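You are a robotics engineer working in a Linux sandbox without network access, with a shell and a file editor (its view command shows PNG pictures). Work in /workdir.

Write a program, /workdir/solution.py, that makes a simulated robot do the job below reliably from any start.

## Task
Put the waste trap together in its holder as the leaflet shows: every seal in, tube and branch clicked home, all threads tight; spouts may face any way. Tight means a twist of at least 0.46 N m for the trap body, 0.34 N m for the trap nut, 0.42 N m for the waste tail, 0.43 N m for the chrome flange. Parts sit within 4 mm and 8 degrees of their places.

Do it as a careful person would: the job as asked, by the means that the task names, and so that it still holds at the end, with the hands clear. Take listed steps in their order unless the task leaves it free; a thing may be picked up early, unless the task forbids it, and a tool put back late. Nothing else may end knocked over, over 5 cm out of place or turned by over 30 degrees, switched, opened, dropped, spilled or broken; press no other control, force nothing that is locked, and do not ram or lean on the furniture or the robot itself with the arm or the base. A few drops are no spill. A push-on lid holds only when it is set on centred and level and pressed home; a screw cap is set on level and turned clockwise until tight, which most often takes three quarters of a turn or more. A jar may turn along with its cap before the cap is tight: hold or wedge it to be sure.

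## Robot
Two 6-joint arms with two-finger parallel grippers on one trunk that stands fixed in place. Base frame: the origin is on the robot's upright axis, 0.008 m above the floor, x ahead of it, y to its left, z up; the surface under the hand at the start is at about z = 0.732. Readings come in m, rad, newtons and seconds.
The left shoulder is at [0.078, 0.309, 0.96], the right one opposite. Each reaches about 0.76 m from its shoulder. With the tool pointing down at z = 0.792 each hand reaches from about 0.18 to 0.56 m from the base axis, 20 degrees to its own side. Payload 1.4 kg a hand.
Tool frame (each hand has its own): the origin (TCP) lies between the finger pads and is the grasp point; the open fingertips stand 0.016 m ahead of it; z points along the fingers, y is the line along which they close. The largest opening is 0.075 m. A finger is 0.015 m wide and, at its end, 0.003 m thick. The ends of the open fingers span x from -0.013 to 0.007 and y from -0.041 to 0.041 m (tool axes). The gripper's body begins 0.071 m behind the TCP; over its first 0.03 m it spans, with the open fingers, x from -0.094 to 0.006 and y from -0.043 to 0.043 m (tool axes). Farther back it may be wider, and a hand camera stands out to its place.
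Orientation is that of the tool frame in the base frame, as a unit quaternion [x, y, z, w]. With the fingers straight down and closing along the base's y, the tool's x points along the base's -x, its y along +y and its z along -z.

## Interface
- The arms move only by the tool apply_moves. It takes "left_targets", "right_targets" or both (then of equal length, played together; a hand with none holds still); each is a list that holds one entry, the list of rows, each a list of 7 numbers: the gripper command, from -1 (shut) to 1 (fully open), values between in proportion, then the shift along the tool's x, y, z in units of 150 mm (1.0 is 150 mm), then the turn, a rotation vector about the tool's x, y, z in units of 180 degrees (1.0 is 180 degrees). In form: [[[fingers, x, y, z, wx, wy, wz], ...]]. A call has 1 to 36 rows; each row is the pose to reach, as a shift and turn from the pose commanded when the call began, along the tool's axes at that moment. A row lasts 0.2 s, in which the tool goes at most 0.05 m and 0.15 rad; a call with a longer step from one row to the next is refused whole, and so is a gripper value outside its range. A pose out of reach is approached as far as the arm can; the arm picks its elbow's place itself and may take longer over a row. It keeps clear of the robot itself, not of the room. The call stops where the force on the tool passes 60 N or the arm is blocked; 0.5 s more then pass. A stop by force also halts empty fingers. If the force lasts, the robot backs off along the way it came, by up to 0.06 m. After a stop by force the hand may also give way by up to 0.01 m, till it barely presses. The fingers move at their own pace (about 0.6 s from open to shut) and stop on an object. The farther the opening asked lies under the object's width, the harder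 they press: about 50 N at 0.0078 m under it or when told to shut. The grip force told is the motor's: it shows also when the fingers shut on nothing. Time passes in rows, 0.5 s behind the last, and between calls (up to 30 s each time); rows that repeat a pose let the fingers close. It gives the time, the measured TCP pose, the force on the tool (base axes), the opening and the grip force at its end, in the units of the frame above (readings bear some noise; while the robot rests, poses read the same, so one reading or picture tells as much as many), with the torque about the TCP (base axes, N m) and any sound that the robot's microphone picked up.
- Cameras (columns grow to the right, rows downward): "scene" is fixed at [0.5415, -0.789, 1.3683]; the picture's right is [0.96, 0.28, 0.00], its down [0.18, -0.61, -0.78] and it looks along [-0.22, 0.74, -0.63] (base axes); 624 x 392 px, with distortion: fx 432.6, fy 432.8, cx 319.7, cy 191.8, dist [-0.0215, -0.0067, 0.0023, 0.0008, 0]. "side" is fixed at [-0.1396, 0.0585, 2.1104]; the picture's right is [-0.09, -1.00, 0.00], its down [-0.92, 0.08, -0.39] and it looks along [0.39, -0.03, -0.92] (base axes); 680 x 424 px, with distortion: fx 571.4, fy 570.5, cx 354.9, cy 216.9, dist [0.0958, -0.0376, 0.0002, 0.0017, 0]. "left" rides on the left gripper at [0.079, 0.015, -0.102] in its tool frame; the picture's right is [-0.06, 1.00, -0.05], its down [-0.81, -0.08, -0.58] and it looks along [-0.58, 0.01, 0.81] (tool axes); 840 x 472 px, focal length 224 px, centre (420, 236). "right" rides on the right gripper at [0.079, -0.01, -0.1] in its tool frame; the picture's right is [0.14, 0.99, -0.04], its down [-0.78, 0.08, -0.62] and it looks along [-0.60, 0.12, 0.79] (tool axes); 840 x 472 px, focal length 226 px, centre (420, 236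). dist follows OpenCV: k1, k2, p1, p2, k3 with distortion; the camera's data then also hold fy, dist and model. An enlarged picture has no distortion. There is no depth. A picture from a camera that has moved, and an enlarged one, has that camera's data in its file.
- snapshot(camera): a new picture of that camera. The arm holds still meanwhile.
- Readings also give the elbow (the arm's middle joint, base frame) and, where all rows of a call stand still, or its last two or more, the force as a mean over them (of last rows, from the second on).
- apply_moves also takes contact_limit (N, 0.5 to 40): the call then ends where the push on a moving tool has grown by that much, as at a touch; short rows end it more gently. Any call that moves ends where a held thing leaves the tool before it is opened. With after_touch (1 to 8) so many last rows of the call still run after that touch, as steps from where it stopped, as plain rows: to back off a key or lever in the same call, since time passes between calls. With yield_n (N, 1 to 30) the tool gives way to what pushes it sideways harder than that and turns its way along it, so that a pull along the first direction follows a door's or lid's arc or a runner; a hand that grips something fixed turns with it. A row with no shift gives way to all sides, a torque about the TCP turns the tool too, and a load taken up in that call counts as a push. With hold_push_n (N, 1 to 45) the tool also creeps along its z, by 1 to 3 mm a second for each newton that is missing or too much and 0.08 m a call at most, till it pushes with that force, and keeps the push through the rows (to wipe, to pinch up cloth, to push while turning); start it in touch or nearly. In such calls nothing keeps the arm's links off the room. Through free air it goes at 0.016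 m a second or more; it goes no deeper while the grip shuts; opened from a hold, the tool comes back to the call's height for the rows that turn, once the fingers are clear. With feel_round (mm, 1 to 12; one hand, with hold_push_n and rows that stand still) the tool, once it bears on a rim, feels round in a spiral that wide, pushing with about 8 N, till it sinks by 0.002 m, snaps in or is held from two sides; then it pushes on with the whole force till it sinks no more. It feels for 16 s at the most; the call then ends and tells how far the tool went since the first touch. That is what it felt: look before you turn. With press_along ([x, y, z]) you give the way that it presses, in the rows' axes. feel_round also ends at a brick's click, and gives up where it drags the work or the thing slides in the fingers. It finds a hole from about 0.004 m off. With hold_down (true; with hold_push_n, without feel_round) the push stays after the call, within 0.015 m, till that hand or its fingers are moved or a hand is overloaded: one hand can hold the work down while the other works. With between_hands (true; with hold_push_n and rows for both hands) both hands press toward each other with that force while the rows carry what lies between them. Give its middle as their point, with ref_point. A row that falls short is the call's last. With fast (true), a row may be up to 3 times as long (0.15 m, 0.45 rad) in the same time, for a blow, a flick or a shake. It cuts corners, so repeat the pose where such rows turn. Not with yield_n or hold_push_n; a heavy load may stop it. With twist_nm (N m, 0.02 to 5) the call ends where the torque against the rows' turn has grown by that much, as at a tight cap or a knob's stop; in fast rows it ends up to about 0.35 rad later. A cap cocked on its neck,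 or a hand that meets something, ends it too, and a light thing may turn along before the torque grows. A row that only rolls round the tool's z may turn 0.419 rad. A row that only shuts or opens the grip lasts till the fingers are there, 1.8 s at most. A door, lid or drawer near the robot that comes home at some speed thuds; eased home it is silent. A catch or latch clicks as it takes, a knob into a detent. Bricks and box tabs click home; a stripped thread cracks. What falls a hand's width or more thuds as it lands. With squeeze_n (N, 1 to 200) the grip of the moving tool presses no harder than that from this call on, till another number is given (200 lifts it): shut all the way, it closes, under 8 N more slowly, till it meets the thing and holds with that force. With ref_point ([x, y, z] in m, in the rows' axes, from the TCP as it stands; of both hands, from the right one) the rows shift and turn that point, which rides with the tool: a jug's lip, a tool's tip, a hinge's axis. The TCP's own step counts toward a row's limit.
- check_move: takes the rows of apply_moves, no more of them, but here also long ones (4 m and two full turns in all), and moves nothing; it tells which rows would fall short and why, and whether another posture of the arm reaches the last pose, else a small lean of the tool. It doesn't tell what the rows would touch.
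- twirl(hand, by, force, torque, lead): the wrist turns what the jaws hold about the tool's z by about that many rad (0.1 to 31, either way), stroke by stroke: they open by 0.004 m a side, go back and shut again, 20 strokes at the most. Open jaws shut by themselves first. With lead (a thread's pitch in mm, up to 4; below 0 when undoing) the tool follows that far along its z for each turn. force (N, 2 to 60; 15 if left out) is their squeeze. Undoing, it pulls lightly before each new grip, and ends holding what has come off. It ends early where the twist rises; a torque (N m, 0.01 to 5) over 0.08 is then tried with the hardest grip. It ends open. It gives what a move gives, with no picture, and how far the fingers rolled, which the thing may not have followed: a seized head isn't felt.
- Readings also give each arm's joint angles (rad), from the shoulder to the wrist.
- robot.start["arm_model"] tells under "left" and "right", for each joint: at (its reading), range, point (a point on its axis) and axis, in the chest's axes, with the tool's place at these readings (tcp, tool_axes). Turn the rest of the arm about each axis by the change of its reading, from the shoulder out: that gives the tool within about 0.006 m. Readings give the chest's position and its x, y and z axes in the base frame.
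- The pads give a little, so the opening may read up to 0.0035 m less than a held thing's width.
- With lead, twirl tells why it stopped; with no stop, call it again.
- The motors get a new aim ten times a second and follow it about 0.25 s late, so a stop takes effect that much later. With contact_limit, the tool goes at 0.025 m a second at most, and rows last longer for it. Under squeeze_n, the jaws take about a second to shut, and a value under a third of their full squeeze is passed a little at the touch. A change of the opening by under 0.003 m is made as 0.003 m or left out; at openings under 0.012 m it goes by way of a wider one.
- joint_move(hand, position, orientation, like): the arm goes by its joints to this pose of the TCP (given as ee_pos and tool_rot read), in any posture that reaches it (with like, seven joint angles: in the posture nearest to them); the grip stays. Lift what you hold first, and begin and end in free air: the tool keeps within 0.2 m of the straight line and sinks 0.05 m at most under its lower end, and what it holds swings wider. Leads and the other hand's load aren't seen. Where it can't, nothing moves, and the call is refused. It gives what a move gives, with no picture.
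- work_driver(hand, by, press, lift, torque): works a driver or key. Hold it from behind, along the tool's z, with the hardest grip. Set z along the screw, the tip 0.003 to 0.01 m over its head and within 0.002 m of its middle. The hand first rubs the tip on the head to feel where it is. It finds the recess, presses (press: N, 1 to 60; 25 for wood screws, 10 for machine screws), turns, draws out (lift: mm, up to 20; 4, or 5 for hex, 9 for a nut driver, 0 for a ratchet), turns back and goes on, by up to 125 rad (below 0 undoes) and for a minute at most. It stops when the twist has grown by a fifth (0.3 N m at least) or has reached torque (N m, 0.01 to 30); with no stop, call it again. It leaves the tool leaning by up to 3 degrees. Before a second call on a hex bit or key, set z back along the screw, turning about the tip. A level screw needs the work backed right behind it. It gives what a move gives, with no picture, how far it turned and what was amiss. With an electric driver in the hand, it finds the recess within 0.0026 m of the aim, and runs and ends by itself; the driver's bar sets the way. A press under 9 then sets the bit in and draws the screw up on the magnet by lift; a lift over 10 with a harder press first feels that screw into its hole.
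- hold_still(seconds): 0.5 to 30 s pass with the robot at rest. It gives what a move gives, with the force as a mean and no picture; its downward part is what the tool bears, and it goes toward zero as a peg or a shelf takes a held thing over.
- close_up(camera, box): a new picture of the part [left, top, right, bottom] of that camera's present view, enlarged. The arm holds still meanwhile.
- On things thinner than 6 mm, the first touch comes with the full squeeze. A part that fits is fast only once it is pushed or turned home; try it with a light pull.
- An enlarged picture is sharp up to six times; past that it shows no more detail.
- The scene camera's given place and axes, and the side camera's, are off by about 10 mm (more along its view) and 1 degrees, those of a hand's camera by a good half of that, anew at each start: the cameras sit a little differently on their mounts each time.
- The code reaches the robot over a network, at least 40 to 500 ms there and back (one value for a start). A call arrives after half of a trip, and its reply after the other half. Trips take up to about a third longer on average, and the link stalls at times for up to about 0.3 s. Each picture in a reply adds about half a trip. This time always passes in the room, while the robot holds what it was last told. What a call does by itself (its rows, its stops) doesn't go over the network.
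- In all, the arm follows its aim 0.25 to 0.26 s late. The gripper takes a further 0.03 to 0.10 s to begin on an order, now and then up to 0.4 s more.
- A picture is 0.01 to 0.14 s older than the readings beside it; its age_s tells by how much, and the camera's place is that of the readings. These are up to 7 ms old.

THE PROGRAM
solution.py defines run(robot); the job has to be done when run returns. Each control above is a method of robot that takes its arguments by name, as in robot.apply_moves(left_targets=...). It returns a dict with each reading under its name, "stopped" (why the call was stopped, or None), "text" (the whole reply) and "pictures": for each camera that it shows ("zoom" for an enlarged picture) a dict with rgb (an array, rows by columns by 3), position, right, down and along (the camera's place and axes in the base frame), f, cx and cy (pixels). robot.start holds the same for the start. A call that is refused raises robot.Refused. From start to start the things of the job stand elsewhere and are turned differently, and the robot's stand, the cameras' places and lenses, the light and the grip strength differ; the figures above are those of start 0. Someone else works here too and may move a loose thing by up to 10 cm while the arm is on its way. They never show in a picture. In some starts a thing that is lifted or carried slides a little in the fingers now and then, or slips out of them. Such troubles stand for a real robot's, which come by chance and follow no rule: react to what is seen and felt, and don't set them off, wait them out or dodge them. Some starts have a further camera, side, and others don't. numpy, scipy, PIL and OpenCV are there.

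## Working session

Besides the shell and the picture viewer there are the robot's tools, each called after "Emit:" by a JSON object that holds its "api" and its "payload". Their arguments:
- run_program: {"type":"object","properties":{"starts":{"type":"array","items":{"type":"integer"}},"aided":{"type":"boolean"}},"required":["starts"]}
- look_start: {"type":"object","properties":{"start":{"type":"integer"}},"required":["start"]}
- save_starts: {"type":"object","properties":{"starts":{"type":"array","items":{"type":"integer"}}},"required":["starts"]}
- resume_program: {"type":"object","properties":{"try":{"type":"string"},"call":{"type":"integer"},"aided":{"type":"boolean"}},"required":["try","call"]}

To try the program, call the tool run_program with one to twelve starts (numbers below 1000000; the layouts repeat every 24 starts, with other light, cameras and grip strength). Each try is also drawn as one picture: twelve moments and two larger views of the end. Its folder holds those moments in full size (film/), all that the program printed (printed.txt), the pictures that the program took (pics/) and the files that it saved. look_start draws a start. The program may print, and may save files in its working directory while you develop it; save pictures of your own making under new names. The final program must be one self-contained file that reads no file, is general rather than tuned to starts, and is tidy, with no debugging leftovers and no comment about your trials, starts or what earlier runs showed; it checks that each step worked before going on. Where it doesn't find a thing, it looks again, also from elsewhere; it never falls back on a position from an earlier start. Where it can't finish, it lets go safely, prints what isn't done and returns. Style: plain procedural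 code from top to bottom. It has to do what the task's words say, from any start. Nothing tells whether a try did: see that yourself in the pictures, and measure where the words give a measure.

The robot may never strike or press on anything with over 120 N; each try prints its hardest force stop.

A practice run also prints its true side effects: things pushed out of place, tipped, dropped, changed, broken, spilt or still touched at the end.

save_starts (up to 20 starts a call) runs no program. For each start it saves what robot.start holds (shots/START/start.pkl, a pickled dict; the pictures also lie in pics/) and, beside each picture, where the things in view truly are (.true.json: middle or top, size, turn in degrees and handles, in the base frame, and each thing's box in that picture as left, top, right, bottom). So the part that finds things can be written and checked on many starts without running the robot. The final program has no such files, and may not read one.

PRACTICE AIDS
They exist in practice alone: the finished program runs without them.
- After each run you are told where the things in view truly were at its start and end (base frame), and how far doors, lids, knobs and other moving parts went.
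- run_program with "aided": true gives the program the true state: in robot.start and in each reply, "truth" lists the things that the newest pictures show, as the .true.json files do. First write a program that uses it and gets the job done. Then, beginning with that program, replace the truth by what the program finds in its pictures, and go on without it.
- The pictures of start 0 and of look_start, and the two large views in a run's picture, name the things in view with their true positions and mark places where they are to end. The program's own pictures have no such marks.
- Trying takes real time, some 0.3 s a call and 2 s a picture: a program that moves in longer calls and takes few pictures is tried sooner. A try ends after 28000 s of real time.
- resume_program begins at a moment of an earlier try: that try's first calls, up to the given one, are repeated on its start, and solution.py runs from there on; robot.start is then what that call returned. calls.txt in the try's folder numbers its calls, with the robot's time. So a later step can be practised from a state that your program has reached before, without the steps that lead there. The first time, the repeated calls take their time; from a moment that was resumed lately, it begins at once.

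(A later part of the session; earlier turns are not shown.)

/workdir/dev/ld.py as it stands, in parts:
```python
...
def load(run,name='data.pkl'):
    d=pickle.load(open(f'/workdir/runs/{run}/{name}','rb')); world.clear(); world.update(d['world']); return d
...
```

```bash
cd /workdir && cat src/j_work.py src/k_fit.py dev/dbg.py; cat dev/mk.sh dev/last.sh dev/sm.py dev/ld.py
```

```text
# ---------------------------------------------------------------- picking up and putting down

def nearby(part):
    return [other for name, other in world["parts"].items()
            if name != part["name"] and np.linalg.norm(other["foot"] - part["foot"]) < 0.13]


def held_part(hand):
    position, axes = true_pose(hand)
    return moved(world[hand]["load"], position, turn_vector(axes), np.zeros(3))


def as_load(hand, part):
    position, axes = true_pose(hand)
    return moved(part, -position, turn_vector(axes.T), position)


def grips(hand, name):
    """Whether the fingers stand as far apart as the part is wide."""
    width = GRIPS[name][1]
    return max(width - 5 * MM, 1 * MM) < reading(hand, "finger_gap") < width + 2.5 * MM


def colour_share(part, view, others=()):
    """The share of a part, as far as it is not hidden, that shows its colour in a view."""
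    points = points_within(part)
    sight = points + np.arange(1, 90, 1.5)[:, None, None] * MM * unit(view["place"] - points)
    shown = in_picture(view, points) & ~behind_hand(view, points)
    for other in others:
        shown &= ~inside_part(other, sight).any(0)
    return float(np.mean(colour_match(part["name"], [view], points[shown]) > 0.03)) if shown.sum() > 8 else 0.0


def see_part(hand, name):
    """Measure a loose part from near by; false if it is not where it was."""
    part = world["parts"][name]
    view = look(hand, box_around(part, 0.016))
    (part,), share = measure([part], view, nearby(part), 0.014, 0.014, 4 * DEG)
    (part,), share = refine([part], [view], nearby(part), tilt_spread=4 * DEG)
    if share < 0.3 or colour_share(part, view, nearby(part)) < 0.5:
        return False
    world["parts"][name] = part
    return True


def see_load(hand, view, others=()):
    """Measure where the held part sits in the fingers."""
    name = world[hand]["load"]["name"]
    if not grips(hand, name):
        raise RuntimeError(f"the {name} slipped out of the fingers")
    held = held_part(hand)
    (held,), share = max(refine([held], [view], others, tilt_spread=4 * DEG), measure([held], view, others, tilt_spread=4 * DEG),
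                         key=lambda result: result[1])
    if share > 0.25:
        world[hand]["load"] = as_load(hand, held)


def tips_under(load):
    """How far the fingertips reach below a held part's foot."""
    return ((load["foot"] - FINGER_OUTLINE[3:5]) @ load["axis"]).max()


def pick(hand, load):
    """Take a loose part into the given hold."""
    name = load["name"]
    take_turn(hand)
    for looked in range(3):
        cost, pose, spin = best_grasp(hand, load, world["parts"][name])
        if cost == np.inf:
            raise RuntimeError(f"the {name} cannot be gripped as planned")
        hover = joints_holding(hand, load, pose["foot"] + hover_height(pose) * UP, spin, pose["axis"])
        if looked and off_by(hand, hover) < 0.018:
            break
        travel(hand, hover, gap=opening_for(name), rest=1)
        if not see_part(hand, name):
            world["missing"].add(name)
            raise RuntimeError(f"the {name} is not where it was")
    path = [joints_holding(hand, load, pose["foot"] + height * UP, spin, pose["axis"])
            for height in (hover_height(pose) - 0.015, 0.008, 0.003, 0.001, 0)]
    go(hand, path[:-1], speed=0.4)
    settle(hand, path[-1], (1.4 if name in RINGS else 2) * MM)
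    command(hand, [], grip=0)
    if not grips(hand, name):
        rise(hand, 0.03, grip=opening_for(name))
        raise RuntimeError(f"the grasp missed the {name}")
    world[hand]["load"] = dict(load, spout=world["parts"].pop(name)["spout"] @ true_pose(hand)[1])
    go(hand, [path[1], hover], speed=0.5)
    see_load(hand, look(hand, box_around(held_part(hand), 0.012)))


def let_go(hand, part):
    world[hand]["load"], world["parts"][part["name"]] = None, part
    rise(hand, hover_height(part), grip=opening_for(part["name"]))


def free_spots(hand, name):
    """Places on the board with room for a part, the handiest first."""
    board = world["board"]
    spots = board["centre"] + np.reshape(np.mgrid[-0.13:0.11:0.02, -0.32:0.33:0.02, 0:1].T, (-1, 3)) @ board["axes"].T
    room = room_distance(spots + 0.01 * UP, [name]) - (SPOUTS[name][2] if name in SPOUTS else radius_of(name))
    worth = np.minimum(room, 0.035) - 0.15 * np.abs(np.linalg.norm((spots - shoulder(hand))[:, :2], axis=1) - 0.42)
    chosen = []
    for index in np.argsort(-worth):
        if room[index] > 0.008 and all(np.linalg.norm(spots[index] - spot) > 0.035 for spot in chosen):
            chosen.append(spots[index])
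    return chosen[:10]


def best_place(hand, load, lying=False):
    """Cost, pose and spin of the best way to put a held part on the board."""
    name, options = load["name"], [(np.inf, None, 0.0)]
    for rank, spot in enumerate(free_spots(hand, name)):
        out = unit((spot - shoulder(hand)) * [1, 1, 0])
        for axis in (out, -out) if lying else (UP,):
            pose = solid(name, spot + lying * (radius_of(name) * UP - height_of(name) / 2 * axis), axis)
            cost, spin = best_spin(hand, load, pose["foot"], 0.03, axis, carried=True)
            options.append((cost + 0.05 * rank, pose, spin))
    return min(options, key=lambda option: option[0])


def put_down(hand):
    """Stand the held part on a free spot of the board, or lay it there."""
    load = world[hand]["load"]
    cost, pose, spin = best_place(hand, load)
    if cost == np.inf:
        cost, pose, spin = best_place(hand, load, lying=True)
    if cost == np.inf:
        raise RuntimeError(f"there is no place to put the {load['name']} down")

    def at(height):
        return joints_holding(hand, world[hand]["load"], pose["foot"] + height * MM * UP, spin, pose["axis"])

    travel(hand, at(30))
    see_load(hand, look(hand, box_around(held_part(hand), 0.012)))
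    for height in range(8, -21, -4):
        go(hand, [at(height + 3), at(height + 1), at(height)], speed=0.3)
        if (held_part(hand)["foot"] - pose["foot"])[2] > (height + 4) * MM and reading(hand, "ft_force")[2] > 1:
            break
    go(hand, [true_joints(hand)])
    part = held_part(hand)
    let_go(hand, dict(pose, foot=part["foot"], spout=part["spout"]))


def plan_relay(part):
    """The cheapest way to bring a part to a handier place, standing if that can be: cost, hand and hold."""
    options = [(np.inf, None, None)]
    for hand in HANDS:
        for load in ways_to_hold(part["name"], range(-175, 181, 5)):
            cost = best_grasp(hand, load, part)[0] + 2 * max(abs(load["lean"]) / DEG - 45, 0) / 45
            if cost < min(options, key=lambda option: option[0])[0]:
                placing = best_place(hand, load)[0]
                options.append((cost + (placing if placing < np.inf else 10 + best_place(hand, load, lying=True)[0]), hand, load))
    return min(options, key=lambda option: option[0])


def fetch(name):
    """Take a part into a hold in which it can be fitted, if need be by way of a handier place. Returns the hand."""
    for _ in range(4):
        cost, hand, load = plan_fitting(world["parts"][name])
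        direct = cost < 6
        if not direct:
            relay = plan_relay(world["parts"][name])
            direct = cost < relay[0] + 2
            cost, hand, load = (cost, hand, load) if direct else relay
        if cost == np.inf:
            raise RuntimeError(f"the {name} is out of reach")
        pick(hand, load)
        if direct and not (name in RUBBER and tips_under(world[hand]["load"]) > 4 * MM):
            return hand
        put_down(hand)
    raise RuntimeError(f"the {name} did not come into a useful hold")


# ---------------------------------------------------------------- the growing trap

def stack():
    return [world["parts"][name] for name in world["fitted"]]


def stack_axis():
    return world["parts"]["trap cup"]["axis"]


def rim_for(name):
    """The middle of the rim over or into which a part goes."""
    base = world["parts"][SEATS[name][0]]
    return base["foot"] + height_of(base["name"]) * base["axis"]


def seated(name, short=0.0):
    """A part as it stands when it is home, or short of that."""
    return solid(name, rim_for(name) + (short - SEATS[name][1] * MM) * stack_axis(), stack_axis())


def upper_stack():
    top = max(box_around(part, 0)[:, 2].max() for part in stack())
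    return [part for part in stack() if middle_of(part)[2] > top - 0.085]


def see_stack(view, others=(), sideways=12 * MM):
    """Measure where the trap stands, and how it leans, for the hand that looks."""
    upper = upper_stack()
    found, share = measure(upper, view, others, sideways, 10 * MM, 1 * DEG)
    if share > 0.25:
        for part in stack():
            world["parts"][part["name"]] = moved(part, found[0]["foot"] - upper[0]["foot"],
                                                 np.cross(upper[0]["axis"], found[0]["axis"]), upper[0]["foot"])
    return share > 0.25


def look_at_joint(hand, part):
    return look(hand, np.r_[box_around(part, 0.01), box_around(solid("trap cup", rim_for(part["name"]) - 0.055 * UP), 0.01)])


def see_joint(hand):
    """Measure the held part and the trap in one picture. Returns the offset of the part's mouth from the rim."""
    name = world[hand]["load"]["name"]
    view = look_at_joint(hand, held_part(hand))
    see_load(hand, view, upper_stack())
    see_stack(view, [held_part(hand)])
    held = held_part(hand)
    return held["foot"] + MOUTHS.get(name, 0) * held["axis"] - rim_for(name)


def spin_range(hand, load):
    """The spins between which a hand can turn a part on its seat."""
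    foot = seated(load["name"]).get("foot")
    spins = np.arctan2(*(foot - shoulder(hand))[1::-1]) + np.arange(-90, 91, 5) * DEG
    q = joints_holding(hand, load, foot + 3 * MM * UP, spins)
    free = (joint_room(q) > 0.16) & (clearance(hand, q, FULL_GAP, None, [load["name"], *world["fitted"]]) > 6 * MM)
    runs, count = ndimage.label(free)
    spins = spins[runs == 1 + np.bincount(runs)[1:].argmax()] if count else spins[18:19]
    return spins[0], spins[-1]


def fitting_spin(hand, load):
    name = load["name"]
    return best_spin(hand, load, seated(name)["foot"], SEATS[name][1] * MM + 0.02, ignore=world["fitted"])


def plan_fitting(part):
    """The cheapest way to carry a part from where it stands onto the trap: cost, hand and hold."""
    name, options = part["name"], [(np.inf, None, None)]
    for hand in HANDS:
        for load in ways_to_hold(name, range(0, 56, 5)) if part["axis"][2] > 0.7 else []:
            cost = fitting_spin(hand, load)[0] + (load["lean"] / (30 * DEG) - 0.5) ** 2
            if name in TIGHT and cost < np.inf:
                cost += (50 * DEG / (np.ptp(spin_range(hand, load)) + 0.01)) ** 2
            options.append((cost + best_grasp(hand, load, part)[0] if cost < np.inf else cost, hand, load))
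    return min(options, key=lambda option: option[0])


def over_rim(hand, spin, low, offset, height, tilt=0.0):
    """Joint angles that hold the load's mouth over the rim, tilted down to the side low and shifted that way, in mm."""
    load = world[hand]["load"]
    axis = unit(stack_axis() + np.tan(tilt) * low)
    mouth = rim_for(load["name"]) + MM * (offset * low + height * stack_axis())
    return joints_holding(hand, load, mouth - MOUTHS.get(load["name"], 0) * axis, spin, axis)


def line_up(hand, goal):
    """Bring the load to a goal over the trap, looking until the picture agrees."""
    for _ in range(3):
        settle(hand, goal())
        see_joint(hand)
        if off_by(hand, goal()) < 2 * MM:
            break


# ---------------------------------------------------------------- setting a part on

def set_on(hand):
    """Start the held part on its rim: tilted, with the near edge first, then drawn home and righted. Returns the spin."""
    name = world[hand]["load"]["name"]
    spin = fitting_spin(hand, world[hand]["load"])[1]
    side = -1 if name in GOES_INSIDE else 1

    def at(offset, height, tilt):
        return over_rim(hand, spin, -heading(spin), side * offset, height, tilt * DEG)

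    travel(hand, at(3.5, 30, 9), rest=1)
    see_joint(hand)
    for attempt in range(5):
        go(hand, [at(3.5, height, 9) for height in (16, 11, 9, 8)], speed=0.5)
        line_up(hand, lambda: at(3.5, 8, 9))
        pull = 3 + attempt
        go(hand, [at(3.5, 4, 9), at(3.5, 1, 9), at(3, -0.5, 9), at(1, -1.5, 9), at(-1, -2.5, 9), at(-pull, -3.5, 9),
                  at(-pull, -4, 7), at(-pull, -5, 4.5), at(-2, -6, 2), at(-1, -7, 0), at(0, -8, 0), at(0, -9, 0)])
        if see_joint(hand)[2] < -3 * MM:
            return spin
        go(hand, [at(0, 4, 0), at(0, 16, 0)], speed=0.5)
    raise RuntimeError(f"the {name} would not start on the {SEATS[name][0]}")


def slide_down(hand, spin, short, push):
    """Lower a started part, with a little twisting, to some millimetres short of its seat."""
    name = world[hand]["load"]["name"]
    depth = SEATS[name][1] - MOUTHS.get(name, 0) / MM - short
    heights = np.linspace(-9, -depth, 2 + int(abs(depth - 9) / 4))[1:]
    path = [over_rim(hand, spin + 3 * DEG * (-1) ** i, UP, 0, height) for i, height in enumerate(heights)]
    go(hand, path + [over_rim(hand, spin, UP, 0, -depth)], push=[0] * len(path) + [push])


def hook_seal(hand):
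    """Hook the far side of a seal that is held by its wall over the rim, draw it on and let go."""
    load = world[hand]["load"]
    name, spin = load["name"], fitting_spin(hand, load)[1]
    low, far = load["side"] * heading(spin + np.pi / 2), -min(4.0, SEATS[name][1])

    def at(offset, height):
        near = max(tips_under(world[hand]["load"]), 0) / MM + 2.5
        tilt = np.arcsin((near - far) * MM / (2 * section(name)[0, 0]))
        return over_rim(hand, spin, low, offset, height + (near + far) / 2, tilt)

    travel(hand, at(3.5, 28), rest=1)
    see_joint(hand)
    for attempt in range(5):
        go(hand, [at(3.5, height) for height in (12, 8, 6, 5)], speed=0.5)
        line_up(hand, lambda: at(3.5, 5))
        go(hand, [at(3.5, 2), at(3.5, 0.5), at(3, 0)])
        settle(hand, at(3, 0), 1.2 * MM, 3)
        go(hand, [at(offset, 0) for offset in (1.5, 0, -1, -1.5)])
        offset = see_joint(hand)
        height = (true_pose(hand)[0] - arm_at(hand, at(0, 0))[0])[2]
        log('  hook', r1([offset @ low, offset @ heading(spin), height], 1e3))
        if offset @ low < 0.4 * MM and abs(offset @ heading(spin)) < (1 + 0.2 * attempt) * MM and height < (-far - 1) * MM:
            break
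    let_go(hand, seated(name))
    return spin


def tamp(hand, name, lean, spin):
    """Push a ring down its neck with a fingertip on either side."""
    hold = as_held(name, lean)

    def at(height, aside=0.0):
        foot = rim_for(name) + (height * MM - GRIPS[name][0]) * stack_axis() + aside * MM * heading(spin + np.pi / 2)
        return joints_holding(hand, hold, foot, spin, stack_axis())

    go(hand, [at(height) for height in (24, 17, 14)], gap=2 * section(name)[0, 0] + 1.4 * MM, speed=0.5)
    settle(hand, at(14), 1.2 * MM)
    end = height_of(name) / MM - SEATS[name][1] + 0.5
    heights = np.linspace(10, end, 2 + int((10 - end) / 3))
    go(hand, [at(height, (height < -3) * (-1) ** i) for i, height in enumerate(heights)] + [at(end)])
    dbg_look(hand, name, 'tamp')
    go(hand, [at(height) for height in np.linspace(end + 3, 32, 6)])


def is_home(hand, name):
    """Look whether a part sits in its place."""
    view = look_at_joint(hand, seated(name))
    see_stack(view, [seated(name)])
    part = seated(name)
    (found,), share = measure([part], view, upper_stack(), 6 * MM, 2 * MM, 3 * DEG)
    log('  home?', name, r1(middle_of(found) - middle_of(part), 1e3), 'share %.2f colour %.2f' % (share, colour_share(part, view, upper_stack())), rel(name))
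    if name in RINGS:
        return colour_share(part, view, upper_stack()) > 0.7
    return share > 0.25 and np.linalg.norm(middle_of(found) - middle_of(part)) < 3 * MM


# ---------------------------------------------------------------- clicks and threads

def click_home(hand, spin):
    """Press on the held part, harder and harder, until it clicks."""
    q = joints_holding(hand, world[hand]["load"], held_part(hand)["foot"], spin)
    clicked, push = False, 0
    while not clicked and push < 48:
        go(hand, [q] * 3, push=push + np.array([3, 6, 8]), rest=1)
        rep(hand, 'press %d' % (push + 8)); log(sounds())
        clicked, push = "click" in world["reply"]["text"], push + 8
        dbg_look(hand, world[hand]["load"]["name"], 'press')
    go(hand, [true_joints(hand)] * 4, push=push * np.array([0.7, 0.4, 0.15, 0]))
    return clicked


def twist_on(hand, centre):
    """The torque with which the hand twists something clockwise about an upright axis."""
    return float((reading(hand, "ft_torque") + np.cross(true_pose(hand)[0] - centre, reading(hand, "ft_force")))[2])


def screw_home(hand, spin):
    """Turn the held part clockwise, stroke by stroke, until it is tight."""
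    name = world[hand]["load"]["name"]
    hold, foot = as_held(name, world[hand]["load"]["lean"]), held_part(hand)["foot"]
    first, last = spin_range(hand, hold)
    wanted, turned = TIGHT[name] + 0.45, 0.0

    def arc(start, end, step):
        spins = np.linspace(start, end, 2 + int(abs(end - start) / (step * DEG)))[1:]
        return joints_holding(hand, world[hand]["load"], foot - min(turned / 2.5, 6) * MM * UP, spins)

    def regrip(start, end):
        world[hand]["load"] = hold
        path = arc(start, end, 7)
        go(hand, path, grip=opening_for(name))
        settle(hand, path[-1], 2.5 * MM, 2)
        return end

    for stroke in range(40):
        path = arc(spin, first, 7 if turned + spin - first < 600 * DEG else 4.5)
        stopped = go(hand, [*path, path[-1]], push=[4] * len(path) + [0], grip=0, twist_nm=0.3)
        closing = true_pose(hand)[1][:, 1]
        reached = first + (np.arctan2(-closing[0], closing[1]) - first + 1) % (2 * np.pi) - 1
        turned += spin - reached
        log('  stroke %d..%d turned %d twist %.2f' % (spin / DEG, reached / DEG, turned / DEG, twist_on(hand, foot)), r1(reading(hand, 'ft_force')), r1(reading(hand, 'finger_gap'), 1e3), (stopped or '')[:70], sounds())
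        if not stopped and twist_on(hand, foot) < 0.4:
            if turned > 1500 * DEG:
                return False
            spin = regrip(reached, last)
            continue
        spin = regrip(reached, min(last, (first + last) / 2 + 20 * DEG))
        twist = 0.0
        for step in range(8):
            angle = np.clip((wanted + 0.08 - twist) / 0.075, 2, 8) * DEG
            go(hand, arc(spin, spin - angle, 2.5), push=4, grip=None if step else 0)
            spin, twist = spin - angle, twist_on(hand, foot)
            log('    proof %.1f %.2f' % (spin / DEG, twist), sounds())
            if twist > wanted or spin < first:
                break
        go(hand, arc(spin, spin + twist / 0.09 * DEG, 4))
        if twist > wanted:
            return True
        spin = regrip(spin, last)
    return False


def fit(name):
    """Fetch a part and fit it; raises RuntimeError if that did not work."""
    hand = fetch(name)
    lean = world[hand]["load"]["lean"]
    if name in RUBBER:
        spin = hook_seal(hand)
    else:
        spin = set_on(hand)
        slide_down(hand, spin, 6 if name in TIGHT else 3 if name in RINGS else 0, 0 if name in RINGS else 3)
        dbg_look(hand, name, 'slid')
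        done = screw_home(hand, spin) if name in TIGHT else click_home(hand, spin) if name in CLICKS else True
        let_go(hand, seated(name))
        if not done:
            raise RuntimeError(f"the {name} did not go home")
    for _ in range(3 if name in RINGS else 0):
        if is_home(hand, name):
            return
        tamp(hand, name, lean, spin)
    if not is_home(hand, name):
        raise RuntimeError(f"the {name} does not sit in its place")


import pickle, time, os
np.set_printoptions(precision=4, suppress=True, linewidth=170)
DBG = dict(n=0, truth={}, log=None, img=0)
def log(*a):
    if DBG['log'] is None: DBG['log'] = open('log.txt', 'w')
    print(*a, file=DBG['log'], flush=True)
def truth_of(reply): return {t['name']: t for t in reply.get('truth', [])}
def r1(v, k=1, d=1): return np.round(np.asarray(v) * k, d).tolist()
def rep(hand, tag=''):
    r = world['reply']; q = read_joints(hand); p = true_pose(hand)[0]
    if 'trap cup' in world.get('parts', {}): p = p - world['parts']['trap cup']['foot']
    log('#%d' % DBG['n'], tag, hand[0], 'p', r1(p, 1e3), 'a-q', r1(world[hand]['aim'] - q, 1 / DEG), 'F', r[hand + '_ft_force'], 'Tz', r[hand + '_ft_torque'][2], 'g', r1(r[hand + '_finger_gap'], 1e3), r[hand + '_gripper_force'], r.get('sound') or r.get('sounds') or '', (r['stopped'] or '')[:90])
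def slim(): return {k: v for k, v in world.items() if k not in ('robot', 'reply', 'filled', 'within')}
def pack(v, q=None):
    v = {k: x for k, x in v.items() if k not in ('tensor', 'maps', 'cache')}
    v['rgb'] = cv2.imencode('.png', v['rgb'])[1] if q is None else cv2.imencode('.jpg', v['rgb'], [cv2.IMWRITE_JPEG_QUALITY, q, cv2.IMWRITE_JPEG_SAMPLING_FACTOR, cv2.IMWRITE_JPEG_SAMPLING_FACTOR_444])[1]
    return v
def checkpoint(tag):
    pickle.dump((DBG['n'], slim()), open('ck%d.pkl' % DBG['n'], 'wb')); log('CHECKPOINT', DBG['n'], tag)
def restore(robot, path):
    DBG['n'], w = pickle.load(open(path, 'rb')); world.clear(); world.update(w); world.update(robot=robot, reply=robot.start); world.setdefault('missing', set())
_call = call
def call(control, **a):
    DBG['calls'] = DBG.get('calls', 0) + 1; assert DBG['calls'] < DBG.get('max', 400)
    r = _call(control, **a); DBG['n'] += 1; DBG['truth'].update(truth_of(r)); return r
_measure = measure
def measure(parts, view, others=(), *a, **k):
    out, share = _measure(parts, view, others, *a, **k); os.makedirs('m', exist_ok=True); DBG['img'] += 1
    pickle.dump(dict(view=pack(view, 93), before=parts, after=out, others=others, share=share, truth=dict(DBG['truth']), args=(a, k)), open('m/%03d_%d.pkl' % (DBG['n'], DBG['img']), 'wb'))
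    if DBG.get('verbose', 1): log('  measure', DBG['n'], parts[-1]['name'], 'moved', r1(middle_of(out[-1]) - middle_of(parts[-1]), 1e3), 'tilt', r1(out[-1]['axis'][:2], 1 / DEG), 'share %.2f' % share)
    return out, share
def rel(name):
    T = DBG['truth']
    if name not in T or 'trap cup' not in T: return None
    t = T[name]; c = np.array([*t['centre'][:2], t['foot_top_z'][0]])
    if name in SPOUTS: c = c - heading(t['yaw'] * DEG) * (t['size'][0] - t['size'][1]) / 2
    return '%s TRUE %s yaw %s tilt %s' % (name, r1(c - [*T['trap cup']['centre'][:2], T['trap cup']['foot_top_z'][0]], 1e3), t['yaw'], t['tilt'])
_settle = settle
def settle(hand, q, *a, **k):
    n = DBG['n']; e0 = true_pose(hand)[0] - arm_at(hand, q)[0]; r = _settle(hand, q, *a, **k); log('  settle', DBG['n'] - n, r1(e0, 1e3), r1(true_pose(hand)[0] - arm_at(hand, q)[0], 1e3)); return r
def sounds():
    return [l[:120] for l in world['reply']['text'].split('\n') if not l.startswith(('left', 'right', 'chest', 'time_s', 'stopped'))] or ''
def dbg_look(hand, name, tag):
    rep(hand, tag); part = held_part(hand) if world[hand]['load'] else seated(name); measure([part], look_at_joint(hand, part), upper_stack(), 2 * MM, 2 * MM); log('   ', rel(name), 'cup tilt', DBG['truth']['trap cup']['tilt'])
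_see_joint = see_joint
def see_joint(hand):
    o = _see_joint(hand); n = world[hand]['load']['name']; log('#%d joint' % DBG['n'], r1(o, 1e3), 'F', r1(reading(hand, 'ft_force')), 'axis', r1(stack_axis()[:2], 1 / DEG), rel(n), 'cup tilt', DBG['truth']['trap cup']['tilt']); return o
_pick = pick
def pick(hand, load):
    log('#%d PICK' % DBG['n'], load['name'], hand, 'lean %d' % round(load['lean'] / DEG), load['side'], 't %d' % world['reply']['time_s']); _pick(hand, load); l = world[hand]['load']
    log('#%d picked' % DBG['n'], 'gap', r1(reading(hand, 'finger_gap'), 1e3), 'off', r1(middle_of(l) - middle_of(load), 1e3), r1(l['axis'] - load['axis'], 1 / DEG))
#!/bin/sh
# usage: mk.sh dev/eN.py  -> solution.py = src + debug hooks + experiment
cd /workdir; cat src/[a-y]_*.py dev/dbg.py "$@" > solution.py; python3 -m py_compile solution.py
#!/bin/sh
cd /workdir; R=$(ls runs | tail -1); echo $R; cut -c1-${3:-180} runs/$R/log.txt; [ -n "$1" ] && python3 dev/sm.py $R $1 $2; true
# show measurements: sm.py run cols scale [first last]
exec(open('/workdir/dev/ld.py').read())
run=sys.argv[1]; lo,hi=(int(sys.argv[4]),int(sys.argv[5])) if len(sys.argv)>5 else (0,9999); pick=set(map(int,sys.argv[4].split(','))) if len(sys.argv)==5 else None
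ck=sorted(glob.glob(f'/workdir/runs/{run}/ck*.pkl'))+sorted(glob.glob('/workdir/runs/*_%s/ck*.pkl'%run.split('_')[1])); world.update(pickle.load(open(ck[0],'rb'))[1])
ims={};lab={}
for f in sorted(glob.glob(f'/workdir/runs/{run}/m/*.pkl'),key=lambda f:int(f.split('_')[-1][:-4])):
    n=int(os.path.basename(f).split('_')[0])
    if not lo<=n<=hi or (pick and n not in pick): continue
    d=pickle.load(open(f,'rb')); v=unpack(d['view'])
    ims[n]=draw(v,d['after'],d['others'],ims.get(n),col=(255,0,0) if n not in ims else (0,0,255)); lab[n]=lab.get(n,str(n))+' %.2f'%d['share']
mont('/workdir/dev/a.png',list(ims.values()),int(sys.argv[2]),float(sys.argv[3]),list(lab.values()))
import glob,pickle,sys,os
for _f in sorted(glob.glob('/workdir/src/[a-y]_*.py')): exec(compile(open(_f).read(),_f,'exec'))
np.set_printoptions(precision=3,suppress=True,linewidth=200)
def load(run,name='data.pkl'):
    d=pickle.load(open(f'/workdir/runs/{run}/{name}','rb')); world.clear(); world.update(d['world']); return d
def mont(out,ims,cols,sc=1,labels=None):
    ims=[cv2.resize(i,None,fx=sc,fy=sc,interpolation=cv2.INTER_AREA) for i in ims]
    H=max(i.shape[0] for i in ims);W=max(i.shape[1] for i in ims)
    g=np.zeros((-(-len(ims)//cols)*H,cols*W,3),np.uint8)
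    for k,i in enumerate(ims):
        y,x=k//cols*H,k%cols*W; g[y:y+i.shape[0],x:x+i.shape[1]]=i
        cv2.putText(g,str(labels[k] if labels else k),(x+3,y+14),0,.45,(255,0,255),1)
    cv2.imwrite(out,g[:,:,::-1])
def draw(view,parts,others=(),im=None,col=(255,0,0),rad=1):
    im=view['rgb'].copy() if im is None else im
    P,_=group_edges(parts,view,others)
    for u in project(view,P): cv2.circle(im,(int(round(u[0]*16)),int(round(u[1]*16))),rad*16 if rad else 6,col,-1,cv2.LINE_AA,4)
    return im
def tsolid(t):
    c=np.array([*t['centre'][:2],t['foot_top_z'][0]])
    if t['name'] in('trap body','hose branch','overflow collar'): c=c-heading(t['yaw']*DEG)*(t['size'][0]-t['size'][1])/2
    return solid(t['name'],c)
def unpack(v):
    if v['rgb'].ndim<3: v['rgb']=cv2.imdecode(v['rgb'],1)
    return v
sys.path.insert(0,'/workdir/dev'); import truth as TR, time
def survey_data(s):
    d=load(f'008_start{s}'); f=pickle.load(open(f'/workdir/runs/008_start{s}/fit.pkl','rb'))
    for h in HANDS: world[h]['fit']=f[h]
    T=TR.truth(s); T.update(d['truth'])
    return [locate_camera(unpack(v)) for v in d['views']],T
def rigid(A,B,scale=False):
    a,b=A.mean(0),B.mean(0); U,S,Vt=np.linalg.svd((B-b).T@(A-a)); D=np.eye(len(a)); D[-1,-1]=np.linalg.det(U@Vt); R=U@D@Vt
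    k=(S*np.diag(D)).sum()/((A-a)**2).sum() if scale else 1
    return k*R,b-k*R@a
def top_map(views,parts,area=None):
    area=world['board']['area'] if area is None else area; z=board_height()+.014
    w=view_weights(views,area,z)**2; w/=w.sum(0)+1e-6; im=np.uint8(sum(a[...,None]*from_above(v,v['rgb'],area,z) for v,a in zip(views,w)))
    u=lambda p:tuple(int(x) for x in np.round((p[:2]-area[0])/CELL)[::-1])
    for p in parts:
        if abs(p['axis'][2])>.7: cv2.circle(im,u(p['foot']),int(radius_of(p['name'])/CELL)+2,(255,0,255),1)
        else: cv2.line(im,u(p['foot']),u(p['foot']+p['axis']*height_of(p['name'])),(255,0,0),2)
        if p['spout'].any(): cv2.line(im,u(p['foot']),u(p['foot']+.05*p['spout']),(255,0,0),2)
        if 'bar' in p: cv2.line(im,u(p['foot']-.035*p['bar']),u(p['foot']+.035*p['bar']),(255,0,0),1)
        cv2.putText(im,p['name'].split()[0 if p['name'] in RINGS else -1][:4]+'%.0f'%(100*p.get('score',0)),u(middle_of(p)+[.045,-.035,0]),0,.5,(255,255,0),1)
    return im
def found(s):
    world.clear(); world.update(pickle.load(open(f'/workdir/runs/008_start{s}/world.pkl','rb')))
    world['bars']=[p for p in world['parts'].values() if p['name'] in RINGS]
    for h in HANDS: world[h]['load']=None
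```

View /workdir/start0/pics/000_scene.png

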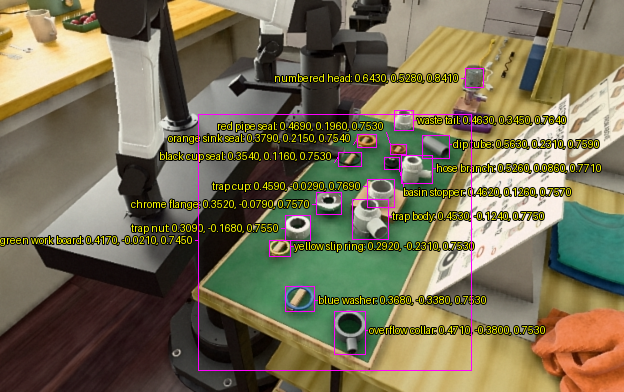

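```bash
cd /workdir && ls runs; ls runs/023_start0; cat runs/023_start0/log.txt | tail -30 | cut -c1-200; cat dev/e6.py dev/e7.py; python3 - <<'E'
import json
d=json.load(open('/workdir/shots/0/pics/000_side.true.json')) if __import__('os').path.exists('/workdir/shots/0/pics/000_side.true.json') else None
print(type(d))
for t in (d if isinstance(d,list) else d.get('things',d)): print(t)
E
```

```text
003_start0
005_start0
006_start0
006_start2
007_start0
007_start16
008_start0
008_start1
008_start10
008_start11
008_start2
008_start3
008_start4
008_start5
008_start6
008_start7
008_start8
008_start9
009_start0
010_start0
011_start0
012_start0
013_start0
014_start0
015_start0
016_start0
017_start0
017_start1
017_start2
018_start0
019_start1
020_start0
021_start0
022_start0
023_start0
024_start0
calls.txt
ck194.pkl
film
film.png
log.txt
m
pics
printed.txt
solution.py
trap body TRUE [-0.0, -0.3, 44.0] yaw 64.0 tilt 1 EST [0.1, 0.2, 42.8]
  settle 5 [-2.3, 1.7, -0.6] [-0.2, 0.5, -2.1]
64:0.07 44:0.07 24:0.07 4:0.04 -15:0.07 -35:0.07
#138 stroke r p [1.3, -1.5, 110.6] a-q [0.2, 2.0, 0.7, 0.7, -0.2, 1.2] F [-1.1, -2.6, 2.9] Tz 0.08 g 38.9 49.4  
  measure 140 trap body moved [-1.7, 1.1, -0.5] tilt [0.1, 0.4] share 0.75
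trap body TRUE [0.1, 0.2, 43.0] yaw -53.0 tilt 0 EST [0.3, 0.6, 42.2]
  settle 1 [-0.4, 1.5, 0.1] [-0.3, 0.2, 0.4]
64:0.05 44:0.15 24:0.08 4:0.08 -15:0.09 -35:0.04
#149 stroke r p [0.3, -1.3, 110.2] a-q [0.1, 2.1, 0.6, 0.5, -0.2, 1.0] F [-1.7, -1.7, 4.0] Tz 0.04 g 38.6 50.2  
  measure 151 trap body moved [-1.3, 1.2, -0.9] tilt [-0.4, 0.2] share 0.61
trap body TRUE [-0.6, -0.2, 42.0] yaw -171.0 tilt 1 EST [0.2, -0.3, 41.5]
  settle 1 [-0.7, 1.7, 0.2] [-1.2, 0.2, -0.2]
65:0.09 44:0.07 24:0.12 4:0.05 -15:0.09 -35:0.08
#160 stroke r p [0.3, -1.1, 110.1] a-q [0.2, 2.1, 0.6, 0.5, -0.5, 1.0] F [-0.4, -0.6, 4.7] Tz 0.08 g 38.9 49.9  
  measure 162 trap body moved [-1.0, 0.7, -1.5] tilt [-0.0, 0.3] share 0.65
trap body TRUE [0.1, 0.2, 41.0] yaw 70.0 tilt 0 EST [-0.5, 1.3, 40.8]
  settle 1 [-2.1, 0.6, 0.3] [0.4, -0.1, 0.3]
64:0.11 44:0.09 24:0.09 4:0.04 -15:0.10 -35:0.09
#171 stroke r p [-0.4, -1.2, 109.7] a-q [0.1, 2.2, 0.4, 0.6, -0.4, 1.1] F [-1.5, -1.3, 4.7] Tz 0.09 g 38.9 49.5  
  measure 173 trap body moved [-0.2, 0.3, -2.2] tilt [-0.2, 0.0] share 0.75
trap body TRUE [-0.4, -0.2, 41.0] yaw -50.0 tilt 0 EST [0.9, -1.3, 39.7]
  settle 1 [-1.2, 0.8, 1.3] [-0.8, -0.1, 0.4]
64:0.08 44:0.11 24:0.14 4:0.04 -15:0.07 -35:0.09
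#182 stroke r p [-0.6, -1.3, 109.5] a-q [0.1, 2.8, -0.7, 1.4, -0.4, 1.0] F [-1.0, -0.8, 5.2] Tz 0.09 g 38.9 49.6  
  measure 184 trap body moved [-0.5, 0.5, -2.8] tilt [-0.4, 0.2] share 0.64
trap body TRUE [-0.7, 0.2, 39.0] yaw -169.0 tilt 1 EST [-0.2, 0.5, 39.3]
  settle 5 [-0.9, 1.4, 1.4] [0.2, -0.6, -2.4]
  measure 194 trap body moved [-0.1, 0.9, -2.6] tilt [0.5, -0.5] share 0.64
trap body TRUE [0.2, 0.6, 40.0] yaw -167.0 tilt 0
CHECKPOINT 194 body screwed
def run(robot):
    restore(robot, '/workdir/runs/022_start0/ck98.pkl'); hand = 'right'; DBG['n'] = 184; world[hand]['aim'] = read_joints(hand)
    R = true_pose(hand)[1]; tscrew(hand, np.arctan2(-R[0, 1], R[1, 1]), limit=3); release(hand); checkpoint('body screwed')
    log(DBG['truth']['trap cup'], DBG['truth']['trap body'], DBG['truth']['black cup seal'])
def run(robot):
    wake(robot); rng = np.random.default_rng(1); rec = []
    for hand in HANDS: go(hand, [park_joints(hand)], gap=0.05)
    for hand, x, lean in (('left', .38, 10), ('right', .5, 25), ('right', .62, 40)):
        at = lambda d: joints_for(hand, np.array([x, .2 * SIDE[hand], .87]) + d, tool_axes(0, lean * DEG))
        F = np.array([.25, .8, .65, .45, .42, .5]) * DEG; S = np.array([1, 1, 1, -1, 1, 1])
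        def do(tag, path, q, **k):
            q0 = read_joints(hand); command(hand, path, **k); rec.append((hand, x, tag, q0, world[hand]['aim'].copy(), read_joints(hand), q))
        command(hand, [at(.1 * UP), at(0)])
        for k in range(10):
            q = at(rng.normal(0, .004, 3))
            for i in range(3):
                now = read_joints(hand); m = q - now; big = np.abs(m) > .1 * DEG
                do('A%d' % i, [now + (m * s + F * np.sign(m) * (.5 + .5 * s)) * big for s in (0, .4, .65, .85, .95, 1)], q)
            q = at(rng.normal(0, .004, 3)); aim = q + F * S
            for i in range(3):
                do('B%d' % i, [aim - s * S * (2 * F + .5 * DEG) for s in (1, 1, .5, .3, .2, .12, .06, .02, 0)], q); aim = aim + q - read_joints(hand)
            d = rng.normal(0, .004, 3); q = at(d); command(hand, [at(d + .03 * UP)]); lead = F * np.clip((q - at(d + .02 * UP)) / (.5 * DEG), -1, 1)
            do('C0', [at(d + z * MM * UP) + lead for z in (20, 12, 9, 7, 6)], at(d + .006 * UP))
            for i, z in ((1, 2.5), (2, 0)):
                q = at(d + z * MM * UP); a = world[hand]['aim']; m = q - read_joints(hand); do('C%d' % i, [a + s * m for s in (.4, .7, .9, 1)], q)
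        q = at(0); a = world[hand]['aim']
        for k in range(1, 20): do('T', [a + at(-.0005 * k * UP) - q], q)
        command(hand, [at(.1 * UP), park_joints(hand)])
    pickle.dump(rec, open('fr.pkl', 'wb'))
<class 'dict'>
{'name': 'black cup seal', 'centre': [0.354, 0.116, 0.753], 'size': [0.059, 0.059, 0.004], 'yaw': -95.0, 'tilt': 0, 'foot_top_z': [0.751, 0.755], 'box': [307, 235, 330, 257]}
{'name': 'red pipe seal', 'centre': [0.469, 0.196, 0.753], 'size': [0.04, 0.04, 0.005], 'yaw': -106.0, 'tilt': 0, 'foot_top_z': [0.751, 0.756], 'box': [278, 200, 293, 214]}
{'name': 'yellow slip ring', 'centre': [0.292, -0.231, 0.753], 'size': [0.04, 0.04, 0.004], 'yaw': -83.0, 'tilt': 0, 'foot_top_z': [0.751, 0.755], 'box': [451, 250, 468, 263]}
{'name': 'blue washer', 'centre': [0.368, -0.338, 0.753], 'size': [0.051, 0.051, 0.004], 'yaw': 91.0, 'tilt': 0, 'foot_top_z': [0.751, 0.755], 'box': [491, 216, 507, 236]}
{'name': 'overflow collar', 'centre': [0.471, -0.38, 0.753], 'size': [0.07, 0.051, 0.02], 'yaw': -71.0, 'tilt': 0, 'foot_top_z': [0.743, 0.763], 'box': [502, 195, 509, 200]}
{'name': 'orange sink seal', 'centre': [0.379, 0.215, 0.754], 'size': [0.054, 0.054, 0.006], 'yaw': -108.0, 'tilt': 0, 'foot_top_z': [0.751, 0.757], 'box': [269, 229, 290, 251]}
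{'name': 'basin stopper', 'centre': [0.462, 0.126, 0.757], 'size': [0.038, 0.038, 0.028], 'yaw': 157.0, 'tilt': 0, 'foot_top_z': [0.743, 0.77], 'box': [306, 200, 320, 214]}
{'name': 'trap body', 'centre': [0.453, -0.124, 0.775], 'size': [0.082, 0.059, 0.065], 'yaw': -47.0, 'tilt': 0, 'foot_top_z': [0.743, 0.808], 'box': [394, 184, 425, 218]}
{'name': 'dip tube', 'centre': [0.563, 0.231, 0.759], 'size': [0.032, 0.032, 0.07], 'yaw': -1.0, 'tilt': 90, 'foot_top_z': [0.743, 0.775], 'box': [258, 161, 284, 188]}
{'name': 'trap nut', 'centre': [0.309, -0.168, 0.755], 'size': [0.051, 0.051, 0.024], 'yaw': -14.0, 'tilt': 0, 'foot_top_z': [0.743, 0.767], 'box': [422, 242, 444, 265]}
{'name': 'hose branch', 'centre': [0.526, 0.086, 0.771], 'size': [0.074, 0.051, 0.056], 'yaw': -9.0, 'tilt': 0, 'foot_top_z': [0.743, 0.799], 'box': [316, 168, 335, 196]}
{'name': 'waste tail', 'centre': [0.463, 0.345, 0.764], 'size': [0.051, 0.051, 0.042], 'yaw': -130.0, 'tilt': 0, 'foot_top_z': [0.743, 0.785], 'box': [217, 202, 239, 224]}
{'name': 'chrome flange', 'centre': [0.352, -0.079, 0.757], 'size': [0.058, 0.058, 0.028], 'yaw': 10.0, 'tilt': 0, 'foot_top_z': [0.743, 0.771], 'box': [384, 228, 407, 250]}
{'name': 'trap cup', 'centre': [0.459, -0.029, 0.769], 'size': [0.059, 0.059, 0.052], 'yaw': -101.0, 'tilt': 0, 'foot_top_z': [0.743, 0.795], 'box': [361, 188, 384, 213]}
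{'name': 'green work board', 'centre': [0.417, -0.021, 0.745], 'size': [0.76, 0.345, 0.027], 'yaw': -101.0, 'tilt': 0, 'foot_top_z': [0.732, 0.759], 'box': [213, 149, 519, 296]}
{'name': 'numbered head', 'centre': [0.643, 0.528, 0.841], 'size': [0.047, 0.047, 0.042], 'yaw': -101.0, 'tilt': 0, 'foot_top_z': [0.82, 0.862], 'box': [136, 130, 160, 153]}
```

```bash
cd /workdir && ls runs/003_start0/pics | head -40; ls pics | head
```

```text
ls: cannot access 'runs/003_start0/pics': No such file or directory
```

```bash
cd /workdir && ls runs/003_start0 runs/005_start0 runs/006_start0; du -sh runs; df -h /workdir | tail -1
```

```text
runs/003_start0:
calls.txt
film.png
leaf.png
leaf_a.png
leaf_b.png
leaf_c.png
leaf_d.png
p1.png
p2.png
p3.png
p4.png
printed.txt
r1.png
r2.png
solution.py

runs/005_start0:
calls.txt
film.png
g0.png
g1.png
g2.png
g3.png
h0.png
h1.png
h2.png
printed.txt
solution.py

runs/006_start0:
calls.txt
film.png
pairs.pkl
poses.pkl
printed.txt
side-1.png
side1.png
solution.py
828M	runs
/dev/vda        252G  2.5G   79G   3% /
```

View /workdir/runs/003_start0/leaf.png

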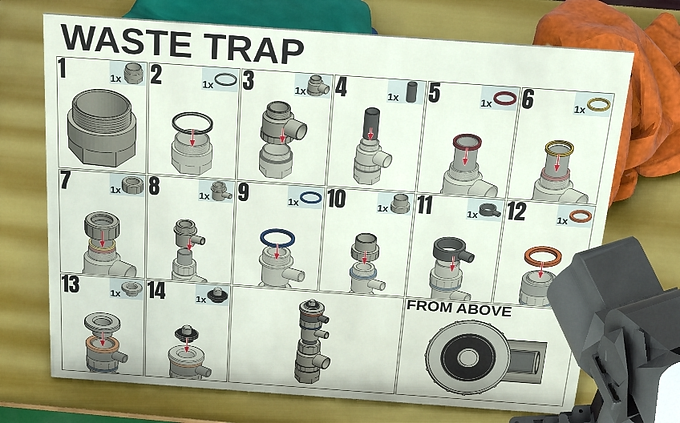

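```bash
cd /workdir && python3 - <<'E'
import cv2,numpy as np
ims=[cv2.imread(f'runs/003_start0/leaf_{k}.png') for k in 'abcd']
print([i.shape for i in ims])
H=max(i.shape[0] for i in ims);W=max(i.shape[1] for i in ims)
g=np.zeros((2*H,2*W,3),np.uint8)
for k,i in enumerate(ims): g[k//2*H:k//2*H+i.shape[0],k%2*W:k%2*W+i.shape[1]]=i
cv2.imwrite('dev/a.png',g)
E
```

```text
[(423, 680, 3), (423, 680, 3), (423, 680, 3), (423, 680, 3)]
```

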